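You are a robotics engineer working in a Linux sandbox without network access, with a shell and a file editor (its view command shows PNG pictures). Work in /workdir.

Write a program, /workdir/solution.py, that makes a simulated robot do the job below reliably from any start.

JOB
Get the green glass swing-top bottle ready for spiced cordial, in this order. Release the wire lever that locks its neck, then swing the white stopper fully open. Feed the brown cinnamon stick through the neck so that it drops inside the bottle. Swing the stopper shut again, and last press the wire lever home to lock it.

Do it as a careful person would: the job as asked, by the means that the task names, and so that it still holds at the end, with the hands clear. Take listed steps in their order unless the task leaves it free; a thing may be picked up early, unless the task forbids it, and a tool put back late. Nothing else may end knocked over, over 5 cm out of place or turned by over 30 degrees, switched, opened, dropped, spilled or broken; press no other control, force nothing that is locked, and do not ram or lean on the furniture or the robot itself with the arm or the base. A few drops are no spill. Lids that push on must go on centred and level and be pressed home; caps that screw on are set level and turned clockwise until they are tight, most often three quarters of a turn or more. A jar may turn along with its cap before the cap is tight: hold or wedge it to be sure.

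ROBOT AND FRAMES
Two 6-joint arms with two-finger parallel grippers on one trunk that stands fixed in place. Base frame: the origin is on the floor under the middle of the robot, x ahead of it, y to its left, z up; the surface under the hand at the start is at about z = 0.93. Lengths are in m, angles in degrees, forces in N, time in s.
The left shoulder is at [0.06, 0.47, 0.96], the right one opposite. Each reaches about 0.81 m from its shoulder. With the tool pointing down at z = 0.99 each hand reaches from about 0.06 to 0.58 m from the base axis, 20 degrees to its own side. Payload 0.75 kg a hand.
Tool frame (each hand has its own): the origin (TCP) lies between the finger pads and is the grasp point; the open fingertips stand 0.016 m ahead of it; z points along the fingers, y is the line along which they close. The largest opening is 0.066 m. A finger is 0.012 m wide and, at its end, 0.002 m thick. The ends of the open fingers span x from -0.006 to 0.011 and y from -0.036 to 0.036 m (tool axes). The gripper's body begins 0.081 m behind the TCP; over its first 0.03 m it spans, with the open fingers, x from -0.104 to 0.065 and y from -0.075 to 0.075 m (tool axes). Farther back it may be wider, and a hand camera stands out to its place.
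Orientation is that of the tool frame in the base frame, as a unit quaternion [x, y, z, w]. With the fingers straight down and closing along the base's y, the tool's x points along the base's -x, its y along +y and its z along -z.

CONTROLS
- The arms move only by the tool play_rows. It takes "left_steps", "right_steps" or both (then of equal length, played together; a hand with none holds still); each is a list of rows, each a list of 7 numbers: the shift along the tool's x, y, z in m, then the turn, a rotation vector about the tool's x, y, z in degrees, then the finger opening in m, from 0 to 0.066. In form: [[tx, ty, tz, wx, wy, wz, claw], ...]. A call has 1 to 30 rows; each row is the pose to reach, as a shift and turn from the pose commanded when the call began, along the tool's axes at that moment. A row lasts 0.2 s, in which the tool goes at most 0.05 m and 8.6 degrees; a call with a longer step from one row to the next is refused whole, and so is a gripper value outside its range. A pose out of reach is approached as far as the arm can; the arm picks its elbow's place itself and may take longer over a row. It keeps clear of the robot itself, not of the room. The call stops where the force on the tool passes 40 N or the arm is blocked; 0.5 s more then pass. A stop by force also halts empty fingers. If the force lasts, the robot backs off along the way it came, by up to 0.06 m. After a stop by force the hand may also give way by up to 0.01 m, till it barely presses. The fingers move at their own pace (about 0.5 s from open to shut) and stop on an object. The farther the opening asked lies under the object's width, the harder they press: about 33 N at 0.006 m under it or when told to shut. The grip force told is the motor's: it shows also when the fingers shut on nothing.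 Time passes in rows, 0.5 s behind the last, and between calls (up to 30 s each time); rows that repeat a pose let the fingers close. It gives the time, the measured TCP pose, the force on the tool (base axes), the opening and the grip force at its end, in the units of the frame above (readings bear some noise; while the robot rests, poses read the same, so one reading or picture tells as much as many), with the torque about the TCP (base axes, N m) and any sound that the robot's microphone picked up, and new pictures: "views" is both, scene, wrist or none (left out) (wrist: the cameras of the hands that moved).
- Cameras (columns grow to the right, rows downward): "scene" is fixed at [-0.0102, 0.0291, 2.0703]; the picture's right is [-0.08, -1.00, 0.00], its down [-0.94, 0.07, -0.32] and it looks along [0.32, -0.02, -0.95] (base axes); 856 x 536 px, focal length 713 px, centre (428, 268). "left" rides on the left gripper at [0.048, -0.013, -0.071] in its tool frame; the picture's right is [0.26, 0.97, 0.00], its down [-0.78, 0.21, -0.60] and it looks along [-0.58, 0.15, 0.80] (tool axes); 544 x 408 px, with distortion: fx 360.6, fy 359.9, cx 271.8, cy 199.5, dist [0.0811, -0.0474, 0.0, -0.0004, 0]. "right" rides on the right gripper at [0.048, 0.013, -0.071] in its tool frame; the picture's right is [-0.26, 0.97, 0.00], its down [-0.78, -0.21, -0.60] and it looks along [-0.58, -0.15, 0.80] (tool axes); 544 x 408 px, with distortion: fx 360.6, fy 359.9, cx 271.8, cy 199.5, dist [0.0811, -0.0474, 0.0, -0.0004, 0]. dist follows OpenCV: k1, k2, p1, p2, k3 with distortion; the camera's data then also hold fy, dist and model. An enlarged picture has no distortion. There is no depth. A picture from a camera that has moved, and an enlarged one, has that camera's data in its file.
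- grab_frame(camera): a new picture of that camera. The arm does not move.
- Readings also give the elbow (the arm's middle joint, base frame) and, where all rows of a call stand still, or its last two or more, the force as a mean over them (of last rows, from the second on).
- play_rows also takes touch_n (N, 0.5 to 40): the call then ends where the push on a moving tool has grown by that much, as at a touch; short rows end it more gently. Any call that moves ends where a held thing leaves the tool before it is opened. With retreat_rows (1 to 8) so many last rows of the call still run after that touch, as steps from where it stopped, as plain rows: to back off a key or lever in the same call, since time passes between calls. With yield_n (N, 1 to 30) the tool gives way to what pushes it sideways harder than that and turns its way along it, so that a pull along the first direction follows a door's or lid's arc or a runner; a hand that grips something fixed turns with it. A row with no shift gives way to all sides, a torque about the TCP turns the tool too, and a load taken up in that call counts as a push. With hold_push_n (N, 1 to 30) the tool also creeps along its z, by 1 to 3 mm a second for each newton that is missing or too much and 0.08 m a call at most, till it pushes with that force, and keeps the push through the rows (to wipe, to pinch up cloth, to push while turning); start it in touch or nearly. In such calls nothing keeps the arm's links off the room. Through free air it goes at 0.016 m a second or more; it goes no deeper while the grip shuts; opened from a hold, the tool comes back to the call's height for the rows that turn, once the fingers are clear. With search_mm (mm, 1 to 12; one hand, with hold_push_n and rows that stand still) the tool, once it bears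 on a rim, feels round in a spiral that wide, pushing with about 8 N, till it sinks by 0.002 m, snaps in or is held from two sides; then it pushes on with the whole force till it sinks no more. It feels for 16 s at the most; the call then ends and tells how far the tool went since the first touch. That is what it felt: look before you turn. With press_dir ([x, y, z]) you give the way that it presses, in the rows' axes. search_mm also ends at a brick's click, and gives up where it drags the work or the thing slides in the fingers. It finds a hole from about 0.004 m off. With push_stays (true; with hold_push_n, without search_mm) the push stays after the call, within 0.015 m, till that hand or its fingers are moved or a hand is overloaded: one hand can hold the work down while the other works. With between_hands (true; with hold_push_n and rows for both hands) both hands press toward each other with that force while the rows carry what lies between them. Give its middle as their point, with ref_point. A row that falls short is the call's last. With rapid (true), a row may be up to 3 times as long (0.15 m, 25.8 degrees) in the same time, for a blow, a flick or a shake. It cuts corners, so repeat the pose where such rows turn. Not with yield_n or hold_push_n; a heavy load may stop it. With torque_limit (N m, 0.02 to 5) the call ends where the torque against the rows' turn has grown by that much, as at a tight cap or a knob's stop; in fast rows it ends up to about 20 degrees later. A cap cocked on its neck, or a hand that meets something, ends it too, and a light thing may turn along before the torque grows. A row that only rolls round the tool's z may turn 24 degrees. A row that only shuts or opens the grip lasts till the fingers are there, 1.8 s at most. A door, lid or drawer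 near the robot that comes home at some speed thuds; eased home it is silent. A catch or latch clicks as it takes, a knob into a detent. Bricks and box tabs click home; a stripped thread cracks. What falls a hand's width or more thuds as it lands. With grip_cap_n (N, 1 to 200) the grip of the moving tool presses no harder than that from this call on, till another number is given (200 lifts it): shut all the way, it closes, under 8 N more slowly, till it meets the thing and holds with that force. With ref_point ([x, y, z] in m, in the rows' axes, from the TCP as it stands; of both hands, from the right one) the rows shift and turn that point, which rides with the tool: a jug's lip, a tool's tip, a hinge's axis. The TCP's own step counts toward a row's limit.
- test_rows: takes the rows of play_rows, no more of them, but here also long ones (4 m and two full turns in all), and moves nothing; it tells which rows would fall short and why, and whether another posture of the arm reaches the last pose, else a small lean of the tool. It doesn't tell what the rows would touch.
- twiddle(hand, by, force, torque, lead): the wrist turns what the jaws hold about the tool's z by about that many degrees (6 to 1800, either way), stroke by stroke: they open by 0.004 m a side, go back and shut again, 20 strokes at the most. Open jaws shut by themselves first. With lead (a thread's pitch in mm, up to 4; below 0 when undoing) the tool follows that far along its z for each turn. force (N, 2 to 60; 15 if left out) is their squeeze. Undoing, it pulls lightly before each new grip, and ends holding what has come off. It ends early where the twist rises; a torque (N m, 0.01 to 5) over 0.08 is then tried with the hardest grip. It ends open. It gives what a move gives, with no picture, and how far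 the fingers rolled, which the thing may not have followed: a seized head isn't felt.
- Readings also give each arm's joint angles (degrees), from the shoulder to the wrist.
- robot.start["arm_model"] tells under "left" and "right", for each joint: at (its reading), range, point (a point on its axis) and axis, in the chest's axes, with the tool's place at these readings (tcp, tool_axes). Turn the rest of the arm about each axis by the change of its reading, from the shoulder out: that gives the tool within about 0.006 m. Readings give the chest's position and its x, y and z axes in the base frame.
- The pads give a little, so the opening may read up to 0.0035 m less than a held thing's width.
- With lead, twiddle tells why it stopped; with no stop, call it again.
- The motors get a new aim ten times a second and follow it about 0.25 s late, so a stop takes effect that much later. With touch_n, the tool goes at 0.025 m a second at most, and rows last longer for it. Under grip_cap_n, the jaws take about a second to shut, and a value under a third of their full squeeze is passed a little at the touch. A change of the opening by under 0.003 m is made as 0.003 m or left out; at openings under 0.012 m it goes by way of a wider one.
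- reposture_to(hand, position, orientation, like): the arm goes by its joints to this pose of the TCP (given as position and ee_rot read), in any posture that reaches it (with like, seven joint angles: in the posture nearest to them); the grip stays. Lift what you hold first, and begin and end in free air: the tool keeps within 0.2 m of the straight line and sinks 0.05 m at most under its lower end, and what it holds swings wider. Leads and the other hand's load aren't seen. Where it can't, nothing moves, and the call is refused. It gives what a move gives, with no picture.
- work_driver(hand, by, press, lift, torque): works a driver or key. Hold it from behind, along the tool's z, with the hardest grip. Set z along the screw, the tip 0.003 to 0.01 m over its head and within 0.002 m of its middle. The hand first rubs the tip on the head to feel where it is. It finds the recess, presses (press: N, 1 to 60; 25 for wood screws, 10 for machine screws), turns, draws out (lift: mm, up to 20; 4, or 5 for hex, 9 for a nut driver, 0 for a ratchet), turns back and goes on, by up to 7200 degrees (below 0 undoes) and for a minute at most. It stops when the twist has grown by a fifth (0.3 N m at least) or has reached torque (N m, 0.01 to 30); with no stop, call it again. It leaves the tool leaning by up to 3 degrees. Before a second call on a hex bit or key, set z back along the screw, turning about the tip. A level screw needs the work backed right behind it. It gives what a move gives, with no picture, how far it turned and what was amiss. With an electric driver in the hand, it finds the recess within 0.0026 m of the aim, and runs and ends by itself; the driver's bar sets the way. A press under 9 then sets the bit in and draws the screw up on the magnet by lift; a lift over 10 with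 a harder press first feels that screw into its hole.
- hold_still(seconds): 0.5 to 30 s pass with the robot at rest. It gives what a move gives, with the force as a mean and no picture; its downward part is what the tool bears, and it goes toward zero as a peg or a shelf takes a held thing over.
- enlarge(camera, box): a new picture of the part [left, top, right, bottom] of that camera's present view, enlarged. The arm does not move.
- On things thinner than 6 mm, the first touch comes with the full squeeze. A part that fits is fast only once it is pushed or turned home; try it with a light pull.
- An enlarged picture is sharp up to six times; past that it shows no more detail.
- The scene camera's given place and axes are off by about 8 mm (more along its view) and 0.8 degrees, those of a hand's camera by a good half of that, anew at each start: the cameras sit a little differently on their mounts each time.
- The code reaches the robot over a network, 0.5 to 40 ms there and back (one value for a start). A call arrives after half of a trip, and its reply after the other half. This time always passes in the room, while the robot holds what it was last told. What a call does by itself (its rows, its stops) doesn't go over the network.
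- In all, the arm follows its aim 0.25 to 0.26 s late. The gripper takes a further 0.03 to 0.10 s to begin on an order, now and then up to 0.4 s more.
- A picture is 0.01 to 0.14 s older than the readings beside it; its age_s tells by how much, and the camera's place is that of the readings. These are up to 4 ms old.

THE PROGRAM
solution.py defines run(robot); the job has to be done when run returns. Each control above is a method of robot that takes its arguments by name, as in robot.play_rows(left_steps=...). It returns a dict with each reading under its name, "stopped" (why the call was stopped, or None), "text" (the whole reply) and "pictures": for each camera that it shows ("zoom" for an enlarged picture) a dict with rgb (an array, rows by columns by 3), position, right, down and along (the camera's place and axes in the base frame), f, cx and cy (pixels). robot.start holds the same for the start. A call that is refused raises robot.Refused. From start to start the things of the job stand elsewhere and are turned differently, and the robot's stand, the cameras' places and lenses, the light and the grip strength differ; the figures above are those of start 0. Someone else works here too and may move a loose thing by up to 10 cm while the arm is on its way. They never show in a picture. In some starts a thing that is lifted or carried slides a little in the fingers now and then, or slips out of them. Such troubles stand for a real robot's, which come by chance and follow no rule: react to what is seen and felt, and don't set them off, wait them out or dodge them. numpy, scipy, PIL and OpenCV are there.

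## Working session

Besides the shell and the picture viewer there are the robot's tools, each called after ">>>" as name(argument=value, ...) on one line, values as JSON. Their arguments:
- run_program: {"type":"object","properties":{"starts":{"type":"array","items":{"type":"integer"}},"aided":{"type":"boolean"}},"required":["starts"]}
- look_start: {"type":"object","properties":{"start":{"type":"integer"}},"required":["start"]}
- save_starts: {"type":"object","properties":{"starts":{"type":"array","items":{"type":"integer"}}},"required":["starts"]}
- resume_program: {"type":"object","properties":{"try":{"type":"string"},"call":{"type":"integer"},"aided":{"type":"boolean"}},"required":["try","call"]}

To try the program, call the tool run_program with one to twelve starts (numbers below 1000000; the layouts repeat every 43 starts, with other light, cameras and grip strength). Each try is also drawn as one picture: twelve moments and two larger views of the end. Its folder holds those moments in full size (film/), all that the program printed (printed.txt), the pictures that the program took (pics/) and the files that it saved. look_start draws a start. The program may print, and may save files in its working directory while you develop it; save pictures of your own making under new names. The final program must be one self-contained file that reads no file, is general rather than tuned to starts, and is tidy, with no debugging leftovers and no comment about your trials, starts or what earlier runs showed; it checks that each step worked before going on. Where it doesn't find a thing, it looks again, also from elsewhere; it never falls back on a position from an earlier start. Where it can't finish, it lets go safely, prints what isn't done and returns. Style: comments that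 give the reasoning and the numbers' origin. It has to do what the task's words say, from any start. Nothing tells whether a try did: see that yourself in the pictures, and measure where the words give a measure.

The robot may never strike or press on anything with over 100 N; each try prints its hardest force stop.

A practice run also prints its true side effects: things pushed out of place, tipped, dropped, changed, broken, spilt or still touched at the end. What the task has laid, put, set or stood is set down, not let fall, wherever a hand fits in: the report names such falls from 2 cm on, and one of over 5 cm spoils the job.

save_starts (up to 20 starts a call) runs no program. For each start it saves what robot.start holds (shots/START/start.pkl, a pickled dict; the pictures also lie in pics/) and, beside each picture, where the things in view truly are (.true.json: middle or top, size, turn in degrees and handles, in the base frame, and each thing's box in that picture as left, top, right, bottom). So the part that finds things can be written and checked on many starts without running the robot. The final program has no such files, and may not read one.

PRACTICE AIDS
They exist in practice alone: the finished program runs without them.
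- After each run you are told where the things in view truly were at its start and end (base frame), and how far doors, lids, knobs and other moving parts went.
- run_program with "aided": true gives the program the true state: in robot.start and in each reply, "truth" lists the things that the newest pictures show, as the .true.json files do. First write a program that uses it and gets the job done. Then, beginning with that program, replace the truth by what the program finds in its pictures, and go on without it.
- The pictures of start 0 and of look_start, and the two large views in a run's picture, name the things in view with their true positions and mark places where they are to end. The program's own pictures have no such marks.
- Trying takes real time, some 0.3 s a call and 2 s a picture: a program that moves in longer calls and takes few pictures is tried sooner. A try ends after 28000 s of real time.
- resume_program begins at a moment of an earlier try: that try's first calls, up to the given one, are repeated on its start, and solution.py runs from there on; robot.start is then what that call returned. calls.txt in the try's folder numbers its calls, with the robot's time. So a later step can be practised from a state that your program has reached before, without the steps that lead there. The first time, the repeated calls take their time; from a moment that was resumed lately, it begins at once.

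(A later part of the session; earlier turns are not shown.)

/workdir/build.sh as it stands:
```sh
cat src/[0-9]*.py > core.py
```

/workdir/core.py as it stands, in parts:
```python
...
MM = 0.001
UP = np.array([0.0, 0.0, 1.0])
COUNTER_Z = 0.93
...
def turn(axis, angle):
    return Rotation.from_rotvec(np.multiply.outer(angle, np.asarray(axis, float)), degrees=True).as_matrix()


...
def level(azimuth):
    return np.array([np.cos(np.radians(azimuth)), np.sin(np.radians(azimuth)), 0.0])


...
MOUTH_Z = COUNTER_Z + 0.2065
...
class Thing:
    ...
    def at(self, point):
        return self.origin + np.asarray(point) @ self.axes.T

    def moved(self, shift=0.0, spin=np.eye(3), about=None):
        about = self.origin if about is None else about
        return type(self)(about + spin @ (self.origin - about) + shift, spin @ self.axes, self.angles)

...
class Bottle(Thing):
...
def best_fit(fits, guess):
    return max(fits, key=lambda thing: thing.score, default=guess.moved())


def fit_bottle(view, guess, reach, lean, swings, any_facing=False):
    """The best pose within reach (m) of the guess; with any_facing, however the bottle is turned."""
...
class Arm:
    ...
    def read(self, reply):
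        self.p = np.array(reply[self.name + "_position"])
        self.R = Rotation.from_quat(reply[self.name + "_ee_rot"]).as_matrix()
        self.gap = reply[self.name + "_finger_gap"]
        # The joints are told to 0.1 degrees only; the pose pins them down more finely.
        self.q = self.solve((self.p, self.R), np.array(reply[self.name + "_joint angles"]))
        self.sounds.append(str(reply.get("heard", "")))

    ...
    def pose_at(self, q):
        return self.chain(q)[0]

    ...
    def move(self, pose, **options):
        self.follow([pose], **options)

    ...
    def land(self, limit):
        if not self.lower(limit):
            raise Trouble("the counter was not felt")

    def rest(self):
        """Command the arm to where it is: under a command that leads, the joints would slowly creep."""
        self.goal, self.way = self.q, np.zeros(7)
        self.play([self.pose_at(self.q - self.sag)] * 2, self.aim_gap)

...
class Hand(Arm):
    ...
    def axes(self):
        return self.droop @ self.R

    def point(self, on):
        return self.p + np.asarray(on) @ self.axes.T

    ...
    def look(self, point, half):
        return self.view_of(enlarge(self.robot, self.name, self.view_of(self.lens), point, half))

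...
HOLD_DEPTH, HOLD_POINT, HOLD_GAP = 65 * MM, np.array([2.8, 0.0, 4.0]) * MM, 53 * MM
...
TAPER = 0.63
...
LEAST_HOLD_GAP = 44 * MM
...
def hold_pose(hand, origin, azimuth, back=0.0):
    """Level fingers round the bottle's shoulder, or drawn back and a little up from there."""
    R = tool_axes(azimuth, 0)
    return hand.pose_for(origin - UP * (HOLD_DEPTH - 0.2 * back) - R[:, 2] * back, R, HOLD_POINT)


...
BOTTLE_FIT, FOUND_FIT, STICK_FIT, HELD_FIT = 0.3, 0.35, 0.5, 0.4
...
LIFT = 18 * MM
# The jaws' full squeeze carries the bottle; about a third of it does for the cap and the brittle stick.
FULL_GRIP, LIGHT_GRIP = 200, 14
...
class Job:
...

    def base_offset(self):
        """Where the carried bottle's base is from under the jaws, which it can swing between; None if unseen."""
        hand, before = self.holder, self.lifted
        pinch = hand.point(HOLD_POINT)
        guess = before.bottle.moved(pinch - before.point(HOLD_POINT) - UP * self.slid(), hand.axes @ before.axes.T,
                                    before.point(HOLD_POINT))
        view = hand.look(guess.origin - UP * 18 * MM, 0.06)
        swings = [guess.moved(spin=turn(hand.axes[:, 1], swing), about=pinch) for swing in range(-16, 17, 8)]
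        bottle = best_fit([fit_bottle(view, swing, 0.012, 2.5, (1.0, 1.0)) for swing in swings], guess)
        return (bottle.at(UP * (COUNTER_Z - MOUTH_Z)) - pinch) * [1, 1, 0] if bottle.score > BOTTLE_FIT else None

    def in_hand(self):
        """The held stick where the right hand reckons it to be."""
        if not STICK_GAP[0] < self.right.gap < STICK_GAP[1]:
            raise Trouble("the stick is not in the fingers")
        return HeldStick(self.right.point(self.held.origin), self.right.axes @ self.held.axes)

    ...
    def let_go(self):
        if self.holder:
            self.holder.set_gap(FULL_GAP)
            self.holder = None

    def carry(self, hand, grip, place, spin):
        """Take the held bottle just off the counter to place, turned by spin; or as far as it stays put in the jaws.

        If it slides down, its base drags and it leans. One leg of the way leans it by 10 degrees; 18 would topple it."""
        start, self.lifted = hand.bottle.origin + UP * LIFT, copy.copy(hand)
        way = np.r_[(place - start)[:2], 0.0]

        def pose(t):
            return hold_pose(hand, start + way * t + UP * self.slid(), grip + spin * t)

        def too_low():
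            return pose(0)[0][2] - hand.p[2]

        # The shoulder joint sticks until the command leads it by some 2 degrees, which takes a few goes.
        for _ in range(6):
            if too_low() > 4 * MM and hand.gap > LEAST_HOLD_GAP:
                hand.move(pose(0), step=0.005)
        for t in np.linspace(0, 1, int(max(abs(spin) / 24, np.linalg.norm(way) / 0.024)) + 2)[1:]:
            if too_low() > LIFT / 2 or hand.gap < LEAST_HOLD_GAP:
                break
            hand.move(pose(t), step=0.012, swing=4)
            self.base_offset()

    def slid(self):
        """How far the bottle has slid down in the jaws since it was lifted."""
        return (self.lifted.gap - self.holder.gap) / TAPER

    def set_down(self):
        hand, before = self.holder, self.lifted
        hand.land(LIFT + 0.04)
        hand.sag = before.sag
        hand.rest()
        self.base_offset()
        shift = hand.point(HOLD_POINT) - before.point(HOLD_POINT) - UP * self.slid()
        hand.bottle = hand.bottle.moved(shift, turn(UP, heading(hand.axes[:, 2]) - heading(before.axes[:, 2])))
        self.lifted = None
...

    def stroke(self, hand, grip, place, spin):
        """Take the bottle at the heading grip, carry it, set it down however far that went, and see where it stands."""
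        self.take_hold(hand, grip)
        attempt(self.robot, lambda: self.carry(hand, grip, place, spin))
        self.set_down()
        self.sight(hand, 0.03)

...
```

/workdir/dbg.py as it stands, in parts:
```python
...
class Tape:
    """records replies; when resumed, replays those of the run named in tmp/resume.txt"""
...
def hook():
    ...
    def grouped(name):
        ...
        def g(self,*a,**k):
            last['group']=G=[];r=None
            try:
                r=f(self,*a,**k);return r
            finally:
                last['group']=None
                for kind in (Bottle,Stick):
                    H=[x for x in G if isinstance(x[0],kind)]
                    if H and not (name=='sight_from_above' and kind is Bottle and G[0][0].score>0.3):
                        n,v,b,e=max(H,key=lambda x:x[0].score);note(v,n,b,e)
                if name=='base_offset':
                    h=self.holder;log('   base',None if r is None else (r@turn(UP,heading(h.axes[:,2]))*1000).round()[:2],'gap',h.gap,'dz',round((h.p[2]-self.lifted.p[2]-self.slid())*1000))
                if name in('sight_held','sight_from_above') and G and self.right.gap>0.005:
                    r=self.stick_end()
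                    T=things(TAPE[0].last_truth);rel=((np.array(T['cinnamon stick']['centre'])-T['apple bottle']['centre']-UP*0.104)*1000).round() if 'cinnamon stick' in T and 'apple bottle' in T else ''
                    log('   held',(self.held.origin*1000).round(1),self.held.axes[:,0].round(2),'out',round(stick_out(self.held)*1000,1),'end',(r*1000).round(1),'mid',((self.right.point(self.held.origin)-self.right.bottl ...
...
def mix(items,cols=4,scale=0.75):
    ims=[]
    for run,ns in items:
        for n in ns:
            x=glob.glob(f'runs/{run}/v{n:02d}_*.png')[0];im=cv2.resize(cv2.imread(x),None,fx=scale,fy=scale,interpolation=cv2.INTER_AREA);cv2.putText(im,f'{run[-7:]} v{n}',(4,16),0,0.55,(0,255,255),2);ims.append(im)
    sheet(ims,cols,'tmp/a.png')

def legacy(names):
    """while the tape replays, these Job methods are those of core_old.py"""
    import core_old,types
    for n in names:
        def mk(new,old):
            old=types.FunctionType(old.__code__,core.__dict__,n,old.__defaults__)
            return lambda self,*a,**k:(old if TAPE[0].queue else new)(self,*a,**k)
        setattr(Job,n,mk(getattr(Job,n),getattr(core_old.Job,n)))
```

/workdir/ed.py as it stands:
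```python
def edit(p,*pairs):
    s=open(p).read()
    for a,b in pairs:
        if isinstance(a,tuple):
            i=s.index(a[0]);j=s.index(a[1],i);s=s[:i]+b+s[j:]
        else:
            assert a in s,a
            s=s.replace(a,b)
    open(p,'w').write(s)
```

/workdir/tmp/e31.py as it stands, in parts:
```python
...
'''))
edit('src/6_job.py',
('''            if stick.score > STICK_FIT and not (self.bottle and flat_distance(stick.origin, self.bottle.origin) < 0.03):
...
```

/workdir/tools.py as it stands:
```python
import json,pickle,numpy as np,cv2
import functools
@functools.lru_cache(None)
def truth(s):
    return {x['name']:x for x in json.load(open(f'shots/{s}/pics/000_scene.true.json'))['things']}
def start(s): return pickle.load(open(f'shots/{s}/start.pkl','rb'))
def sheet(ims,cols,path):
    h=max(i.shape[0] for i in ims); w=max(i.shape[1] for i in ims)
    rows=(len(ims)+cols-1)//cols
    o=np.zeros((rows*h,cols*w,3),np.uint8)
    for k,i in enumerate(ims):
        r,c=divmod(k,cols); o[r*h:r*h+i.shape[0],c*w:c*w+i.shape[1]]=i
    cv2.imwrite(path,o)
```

>>> resume_program(try="026_start12", call=235, aided=true)

```text
start 12: the program ran to its end; ended at 428 s after 23 calls; force stops 0; side effects: none; picture: runs/027_start12/film.png
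truly, at the start (base frame, m): apple bottle wire lever middle [0.379, 0.106, 1.107], turned to -0.0 degrees (shut 0.0, open 60.0); apple bottle stopper middle [0.396, 0.108, 1.142], turned to -0.0 degrees (shut 0.0, open 130.0); cinnamon stick middle [0.367, -0.173, 0.934], turned 157.0 degrees; apple bottle middle [0.395, 0.108, 1.032], turned -84.0 degrees; pistachio middle [0.603, 0.485, 0.942], turned -120.0 degrees; pistachio middle [0.603, 0.509, 0.942], turned -100.0 degrees; pistachio middle [0.613, 0.497, 0.941], turned -86.0 degrees; pistachio middle [0.619, 0.474, 0.942], turned -68.0 degrees; pistachio middle [0.617, 0.527, 0.942], turned 174.0 degrees; pistachio middle [0.626, 0.484, 0.941], turned -33.0 degrees; grey bowl middle [0.635, 0.497, 0.962], turned 0.0 degrees; pistachio middle [0.624, 0.516, 0.941], turned -148.0 degrees; pistachio middle [0.634, 0.469, 0.942], turned 30.0 degrees; pistachio middle [0.636, 0.497, 0.941], turned 92.0 degrees; pistachio middle [0.635, 0.531, 0.943], turned 116.0 degrees; grounds cup middle [0.636, -0.45, 0.967], turned -90.0 degrees
truly, at the end (base frame, m): apple bottle wire lever middle [0.343, 0.089, 1.107], turned to -0.0 degrees (shut 0.0, open 60.0); apple bottle stopper middle [0.36, 0.092, 1.142], turned to -0.0 degrees (shut 0.0, open 130.0); cinnamon stick middle [0.351, 0.101, 0.968], turned 75.0 degrees; apple bottle middle [0.36, 0.092, 1.032], turned -81.0 degrees; coffee mill crank middle [0.66, -0.506, 1.119], turned to -0.0 degrees (shut 0.0, open 360.0); pistachio middle [0.603, 0.485, 0.942], turned -120.0 degrees; pistachio middle [0.603, 0.509, 0.942], turned -100.0 degrees; pistachio middle [0.613, 0.497, 0.941], turned -86.0 degrees; pistachio middle [0.619, 0.474, 0.942], turned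 -68.0 degrees; pistachio middle [0.617, 0.527, 0.942], turned 174.0 degrees; pistachio middle [0.626, 0.484, 0.941], turned -33.0 degrees; grey bowl middle [0.635, 0.497, 0.962], turned 0.0 degrees; pistachio middle [0.624, 0.516, 0.941], turned -148.0 degrees; pistachio middle [0.634, 0.469, 0.942], turned 30.0 degrees; pistachio middle [0.636, 0.497, 0.941], turned 92.0 degrees; pistachio middle [0.635, 0.531, 0.943], turned 116.0 degrees
truly, parts that move: apple bottle wire lever turns from 0 (shut) to 60 (open) degrees: -0 at the start, -0.1 to 60 on the way, -0 at the end; apple bottle stopper turns from 0 (shut) to 130 (open) degrees: -0 at the start, -0 to 130 on the way, -0 at the end; mug wall cupboard flap turns from 0 (shut) to 85 (open) degrees: 0 at the start, 0 to 0 on the way, 0 at the end; baking cabinet top drawer slides from 0 (shut) to 400 (open) mm: 0 at the start, 0 to 0 on the way, 0 at the end; drawer unit top drawer slides from 0 (shut) to 400 (open) mm: 0 at the start, 0 to 0 on the way, 0 at the end; coffee mill crank turns from 0 (shut) to 360 (open) degrees: -0 at the start, -0 to -0 on the way, -0 at the end
-- live from call 236
Done.
```

```bash
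cd /workdir && cut -c1-170 runs/027_start12/log.txt | grep -v "^#[0-9]* [a-z_]*$" | awk -F'[# ]' '$2>=234'; python -c "
from dbg import *
mix([('027_start12',[57,58,59,60,61,62,63])],4,0.75)"
```

```text
#234 v57 d [0 0 0] [ 398   16 1137] tilt [0.1 0. ] psi -101 L-1 S3 =0.44 |  L-0 S2 [ 403   16 1032] y-102 t0
#235 carry left -8.385 [0.393 0.108 1.14 ] -72.394
#241 v58 d [10  8 -9] [ 400   49 1142] tilt [2.4 9. ] psi -122 L-0 S0 =0.51 |  L-0 S-0 [ 397   32 1036] y-121 t10
#241    base [  5. -21.] gap 0.0469 dz 14
#243 v59 d [  7  14 -10] [ 401   76 1141] tilt [ 7.3 11.3] psi -135 L0 S1 =0.43 |  L-0 S-0 [ 391   54 1038] y-135 t14
#243    base [  5. -33.] gap 0.0445 dz 14
#245 v60 d [11 12 -9] [ 403   96 1141] tilt [10.8  8. ] psi -153 L-0 S0 =0.44 |  L-0 S-0 [ 386   79 1038] y-152 t15
#245    base [  3. -33.] gap 0.0444 dz 13
#247 v61 d [14 13 -7] [ 403  117 1152] tilt [11.7  5.8] psi -171 L-1 S1 =0.48 |  L-0 S-0 [ 383  104 1048] y-170 t15
#247    base [  9. -31.] gap 0.0442 dz 21
#251 v62 d [14 13 -8] [ 408  116 1139] tilt [12.8  5.6] psi -170 L-1 S1 =0.48 |  L-0 S-0 [ 386  104 1036] y-169 t16
#251    base [  7. -34.] gap 0.0442 dz 10
#253 v63 d [ 4 -5 -7] [ 397  104 1140] tilt [10.   2.4] psi -169 L-0 S1 =0.55 |  L-0 S-0 [ 380   98 1036] y-169 t12
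#254 v64 d [0 0 0] [ 391  102 1140] tilt [ 0. -0.] psi -169 L-0 S1 =0.53 |  L-0 S-0 [ 380   98 1036] y-169 t12
```

View /workdir/tmp/a.png

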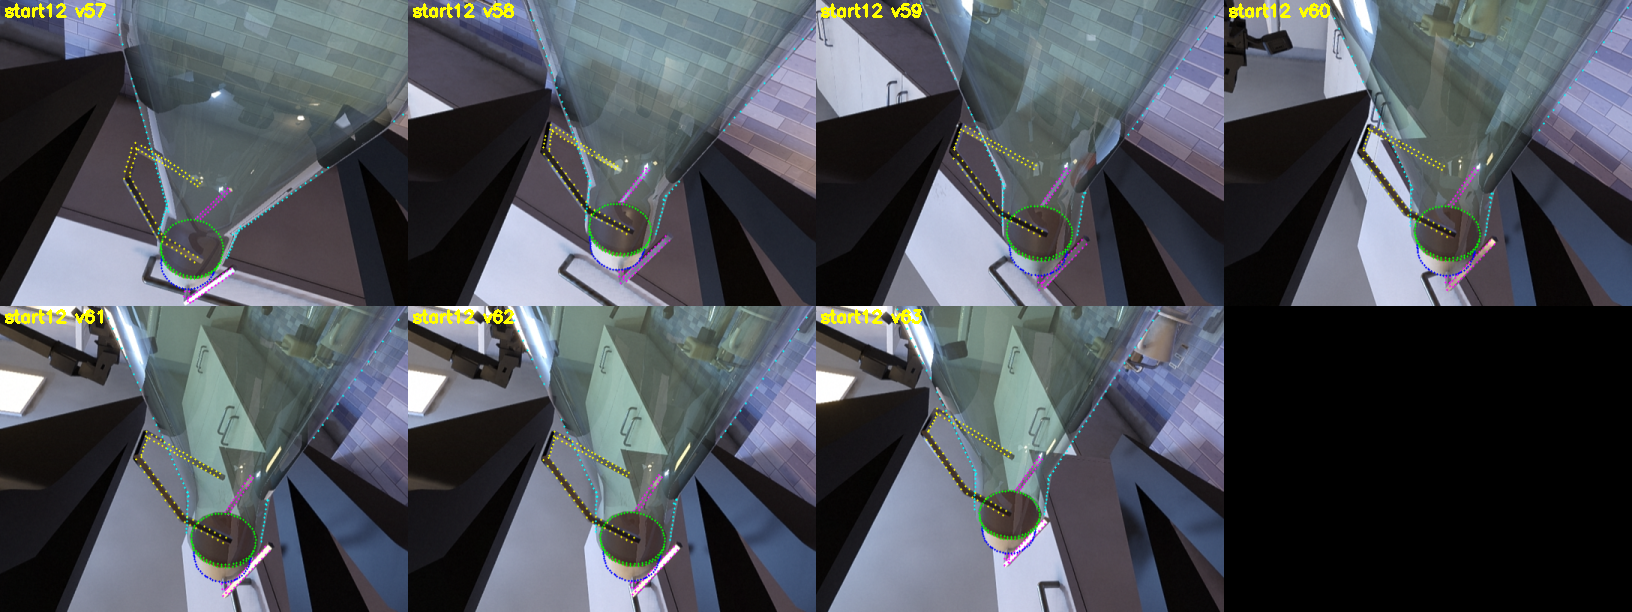

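```bash
cd /workdir && cat > tmp/e32.py <<'E'
from ed import edit
edit('src/6_job.py',
(('''    def base_offset(self):''','''    def in_hand(self):'''),
'''    def sight_carried(self):
        """Fit the bottle in the shut jaws, where it can slide down and swing; gives the way from under them to its base.

        Where it is not seen, the jaws' gap still tells how far it has slid."""
        hand, before = self.holder, self.lifted
        pinch, was, slid = hand.point(HOLD_POINT), before.point(HOLD_POINT), (before.gap - hand.gap) / TAPER
        guess = before.bottle.moved(pinch - was - UP * slid, hand.axes @ before.axes.T, was)
        view = hand.look(guess.origin - UP * 18 * MM, 0.06)
        swings = [guess] + [guess.moved(spin=turn(level(azimuth), 10), about=pinch) for azimuth in range(0, 360, 60)]
        bottle = best_fit([fit_bottle(view, swing, 0.012, 2.5, (1.0, 1.0)) for swing in swings], guess)
        hand.bottle = bottle if bottle.score > BOTTLE_FIT else guess
        return (hand.bottle.at(UP * (COUNTER_Z - MOUTH_Z)) - pinch) * [1, 1, 0] * (bottle.score > BOTTLE_FIT)

'''),
(('''    def carry(self, hand, grip, place, spin):''','''    def stroke(self'''),
'''    def carry(self, hand, grip, place, spin):
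        """Take the held bottle just off the counter to place, turned by spin; or as far as it stays upright in the jaws.

        If it slides down, its base drags and it leans. One leg of the way leans it by 10 degrees; 18 would topple it."""
        start, self.lifted = hand.bottle.origin + UP * LIFT, copy.copy(hand)
        way = np.r_[(place - start)[:2], 0.0]
        leg, legs = 0, int(max(abs(spin) / 24, np.linalg.norm(way) / 0.024)) + 1
        # The shoulder joint sticks until the command leads it by some 2 degrees, so lifting takes a few goes.
        for _ in range(legs + 8):
            slid = hand.point(HOLD_POINT)[2] + HOLD_DEPTH - hand.bottle.origin[2]
            pose = hold_pose(hand, start + way * leg / legs + UP * slid, grip + spin * leg / legs)
            hand.move(pose, step=0.012 if leg else 0.005, swing=4)
            trailing = np.linalg.norm(self.sight_carried())
            if leg == legs or trailing > MOST_TRAIL or hand.gap < LEAST_HOLD_GAP:
                return
            if start[2] - hand.bottle.origin[2] < LIFT / 3:
                leg += 1

    def set_down(self):
        hand = self.holder
        hand.land(LIFT + 0.04)
        # If it leans, the counter now holds its base while the hand goes over that.
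        for _ in range(3):
            trail = self.sight_carried()
            if np.linalg.norm(trail) < MOST_TRAIL / 2:
                break
            hand.move((hand.pose_at(hand.goal)[0] + 0.8 * trail, hand.pose_at(hand.goal)[1]), step=0.005, free=False)
        hand.sag = self.lifted.sag
        hand.rest()
        base = hand.bottle.at(UP * (COUNTER_Z - MOUTH_Z))
        hand.bottle = Bottle(base + UP * (MOUTH_Z - COUNTER_Z), turn(UP, hand.bottle.facing), self.bottle.angles)
        self.lifted = None
        self.let_go()

'''),
('''# The jaws' full squeeze''','''# The carried bottle's base may trail the jaws by this much, which is a lean of 9 degrees.
MOST_TRAIL = 22 * MM
# The jaws' full squeeze'''))
E
PYTHONPATH=. python tmp/e32.py && sh build.sh && python - <<'E'
s=open('/workdir/dbg.py').read()
s=s.replace("base_offset","sight_carried").replace("round((h.p[2]-self.lifted.p[2]-self.slid())*1000))","round((h.bottle.origin[2]-self.lifted.bottle.origin[2])*1000),'hand',round((h.p[2]-self.lifted.p[2])*1000))")
s=s.replace("    for n in names:\n        def mk","    Job.slid=core_old.Job.slid if hasattr(core_old.Job,'slid') else None\n    for n in names:\n        def mk")
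open('/workdir/dbg.py','w').write(s)
E
grep -n "slid" core.py dbg.py | cut -c1-140
```

```text
core.py:880:# The shoulder's width grows by so much for each millimetre down: if the bottle slides, the jaws' gap tells.
core.py:1255:        """Fit the bottle in the shut jaws, where it can slide down and swing; gives the way from under them to its base.
core.py:1257:        Where it is not seen, the jaws' gap still tells how far it has slid."""
core.py:1259:        pinch, was, slid = hand.point(HOLD_POINT), before.point(HOLD_POINT), (before.gap - hand.gap) / TAPER
core.py:1260:        guess = before.bottle.moved(pinch - was - UP * slid, hand.axes @ before.axes.T, was)
core.py:1274:        """See with the hand's camera whether the stick has swung about the pinch or slid along itself."""
core.py:1285:        slide = (view.on_plane(stick.at(end), guess.origin, guess.axes[:, 2]) - guess.at(end)) @ guess.axes[:, 0]
core.py:1286:        self.held = HeldStick((guess.at([slide, 0, 0]) - hand.p) @ hand.axes * [1, 0, 1], hand.axes.T @ guess.axes)
core.py:1385:        If it slides down, its base drags and it leans. One leg of the way leans it by 10 degrees; 18 would topple it."""
core.py:1391:            slid = hand.point(HOLD_POINT)[2] + HOLD_DEPTH - hand.bottle.origin[2]
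core.py:1392:            pose = hold_pose(hand, start + way * leg / legs + UP * slid, grip + spin * leg / legs)
core.py:1537:        # Outward and back, not up: the finger may have slid off the bar and be below it.
dbg.py:115:    for n in [n for n in vars(Job) if n[0]!='_' and n not in('sight','let_go','sight_held','sight_stick','overviews','scene_overv
dbg.py:133:    Job.slid=core_old.Job.slid if hasattr(core_old.Job,'slid') else None
```

>>> resume_program(try="026_start12", call=235, aided=true)

```text
start 12: the program ran to its end; ended at 433 s after 25 calls; force stops 0; side effects: none; picture: runs/028_start12/film.png
truly, at the start (base frame, m): apple bottle wire lever middle [0.379, 0.106, 1.107], turned to -0.0 degrees (shut 0.0, open 60.0); apple bottle stopper middle [0.396, 0.108, 1.142], turned to -0.0 degrees (shut 0.0, open 130.0); cinnamon stick middle [0.367, -0.173, 0.934], turned 157.0 degrees; apple bottle middle [0.395, 0.108, 1.032], turned -84.0 degrees; pistachio middle [0.603, 0.485, 0.942], turned -120.0 degrees; pistachio middle [0.603, 0.509, 0.942], turned -100.0 degrees; pistachio middle [0.613, 0.497, 0.941], turned -86.0 degrees; pistachio middle [0.619, 0.474, 0.942], turned -68.0 degrees; pistachio middle [0.617, 0.527, 0.942], turned 174.0 degrees; pistachio middle [0.626, 0.484, 0.941], turned -33.0 degrees; grey bowl middle [0.635, 0.497, 0.962], turned 0.0 degrees; pistachio middle [0.624, 0.516, 0.941], turned -148.0 degrees; pistachio middle [0.634, 0.469, 0.942], turned 30.0 degrees; pistachio middle [0.636, 0.497, 0.941], turned 92.0 degrees; pistachio middle [0.635, 0.531, 0.943], turned 116.0 degrees; grounds cup middle [0.636, -0.45, 0.967], turned -90.0 degrees
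truly, at the end (base frame, m): apple bottle wire lever middle [0.379, 0.106, 1.107], turned to -0.0 degrees (shut 0.0, open 60.0); apple bottle stopper middle [0.396, 0.107, 1.142], turned to -0.0 degrees (shut 0.0, open 130.0); cinnamon stick middle [0.386, 0.116, 0.968], turned 69.0 degrees; apple bottle middle [0.395, 0.107, 1.032], turned -85.0 degrees; pistachio middle [0.603, 0.485, 0.942], turned -120.0 degrees; pistachio middle [0.603, 0.509, 0.942], turned -100.0 degrees; pistachio middle [0.613, 0.497, 0.941], turned -86.0 degrees; pistachio middle [0.619, 0.474, 0.942], turned -68.0 degrees; pistachio middle [0.617, 0.527, 0.942], turned 174.0 degrees; pistachio middle [0.626, 0.484, 0.941], turned -33.0 degrees; grey bowl middle [0.635, 0.497, 0.962], turned 0.0 degrees; pistachio middle [0.624, 0.516, 0.941], turned -148.0 degrees; pistachio middle [0.634, 0.469, 0.942], turned 30.0 degrees; pistachio middle [0.636, 0.497, 0.941], turned 92.0 degrees; pistachio middle [0.635, 0.531, 0.943], turned 116.0 degrees; grounds cup middle [0.636, -0.45, 0.967], turned -90.0 degrees
truly, parts that move: apple bottle wire lever turns from 0 (shut) to 60 (open) degrees: -0 at the start, -0 to -0 on the way, -0 at the end; apple bottle stopper turns from 0 (shut) to 130 (open) degrees: -0 at the start, -0 to 0.2 on the way, -0 at the end; drawer unit top drawer slides from 0 (shut) to 400 (open) mm: 0 at the start, 0 to 0 on the way, 0 at the end; baking cabinet top drawer slides from 0 (shut) to 400 (open) mm: 0 at the start, 0 to 0 on the way, 0 at the end; coffee mill crank turns from 0 (shut) to 360 (open) degrees: -0 at the start, -0 to -0 on the way, -0 at the end; mug wall cupboard flap turns from 0 (shut) to 85 (open) degrees: 0 at the start, 0 to 0 on the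 way, 0 at the end
-- live from call 236
Done.
```

```bash
cd /workdir && cut -c1-170 runs/028_start12/log.txt | grep -v "^#[0-9]* [a-z_]*$" | awk -F'[# ]' '$2>=234'
```

```text
#234 v57 d [0 0 0] [ 398   16 1137] tilt [0.1 0. ] psi -101 L-1 S3 =0.44 |  L-0 S2 [ 403   16 1032] y-102 t0
#235 carry left -8.385 [0.393 0.108 1.14 ] -72.394
#237 v58 d [  0 -12   3] [ 400   13 1143] tilt [ 0.4 -1.9] psi -102 L-0 S1 =0.46 |  L-0 S-0 [ 403   16 1036] y-102 t2
#237    base [-2.  4.] gap 0.0565 dz 5 hand 1
#239 v59 d [ 0 10  4] [ 400   13 1150] tilt [ 0.3 -1.3] psi -102 L-0 S1 =0.46 |  L-0 S-0 [ 403   15 1043] y-102 t1
#239    base [-1.  2.] gap 0.0565 dz 12 hand 8
#241 v60 d [-9 -7  4] [ 395   37 1158] tilt [-0.6 -0.6] psi -120 L-0 S1 =0.43 |  L-0 S-0 [ 399   38 1050] y-121 t0
#241    base [1. 1.] gap 0.0565 dz 20 hand 16
#243 v61 d [  0 -13   3] [ 392   60 1157] tilt [-0.9 -1.1] psi -139 L-1 S0 =0.44 |  L-0 S-0 [ 397   62 1049] y-139 t1
#243    base [-0.  3.] gap 0.0565 dz 19 hand 16
#245 v62 d [9 5 3] [ 391   85 1157] tilt [-1.2 -0.5] psi -157 L-0 S0 =0.48 |  L-0 S-0 [ 396   85 1050] y-157 t0
#245    base [0. 2.] gap 0.0567 dz 20 hand 16
#247 v63 d [-11   5   2] [ 389  109 1157] tilt [-0.9 -0.1] psi -174 L-0 S0 =0.47 |  L-0 S-0 [ 393  107 1051] y-175 t1
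#247    base [-0.  1.] gap 0.0567 dz 19 hand 16
#252 v64 d [-11  -7   2] [ 391  109 1139] tilt [-1.  -0.1] psi -174 L-0 S0 =0.47 |  L-0 S-0 [ 395  108 1033] y-175 t0
#252    base [-0.  2.] gap 0.0565 dz 1 hand -2
#255 v65 d [-3 -2  0] [ 392  107 1139] tilt [-0.7 -0.6] psi -174 L-0 S0 =0.48 |  L-0 S-0 [ 395  107 1032] y-175 t0
#256 v66 d [ 0  0 -1] [ 393  108 1138] tilt [ 0.  -0.2] psi -174 L-0 S1 =0.46 |  L-0 S-0 [ 395  107 1032] y-175 t0
```

```bash
cd /workdir && cat > solution.py <<'E'
import sys
sys.path.insert(0,'/workdir')
from dbg import *
def run(robot):
    robot=Tape(robot);hook()
    core.run(robot)
E
df -h /workdir | tail -1; du -sh runs
```

```text
/dev/vda        252G   22G   61G  26% /
19G	runs
```

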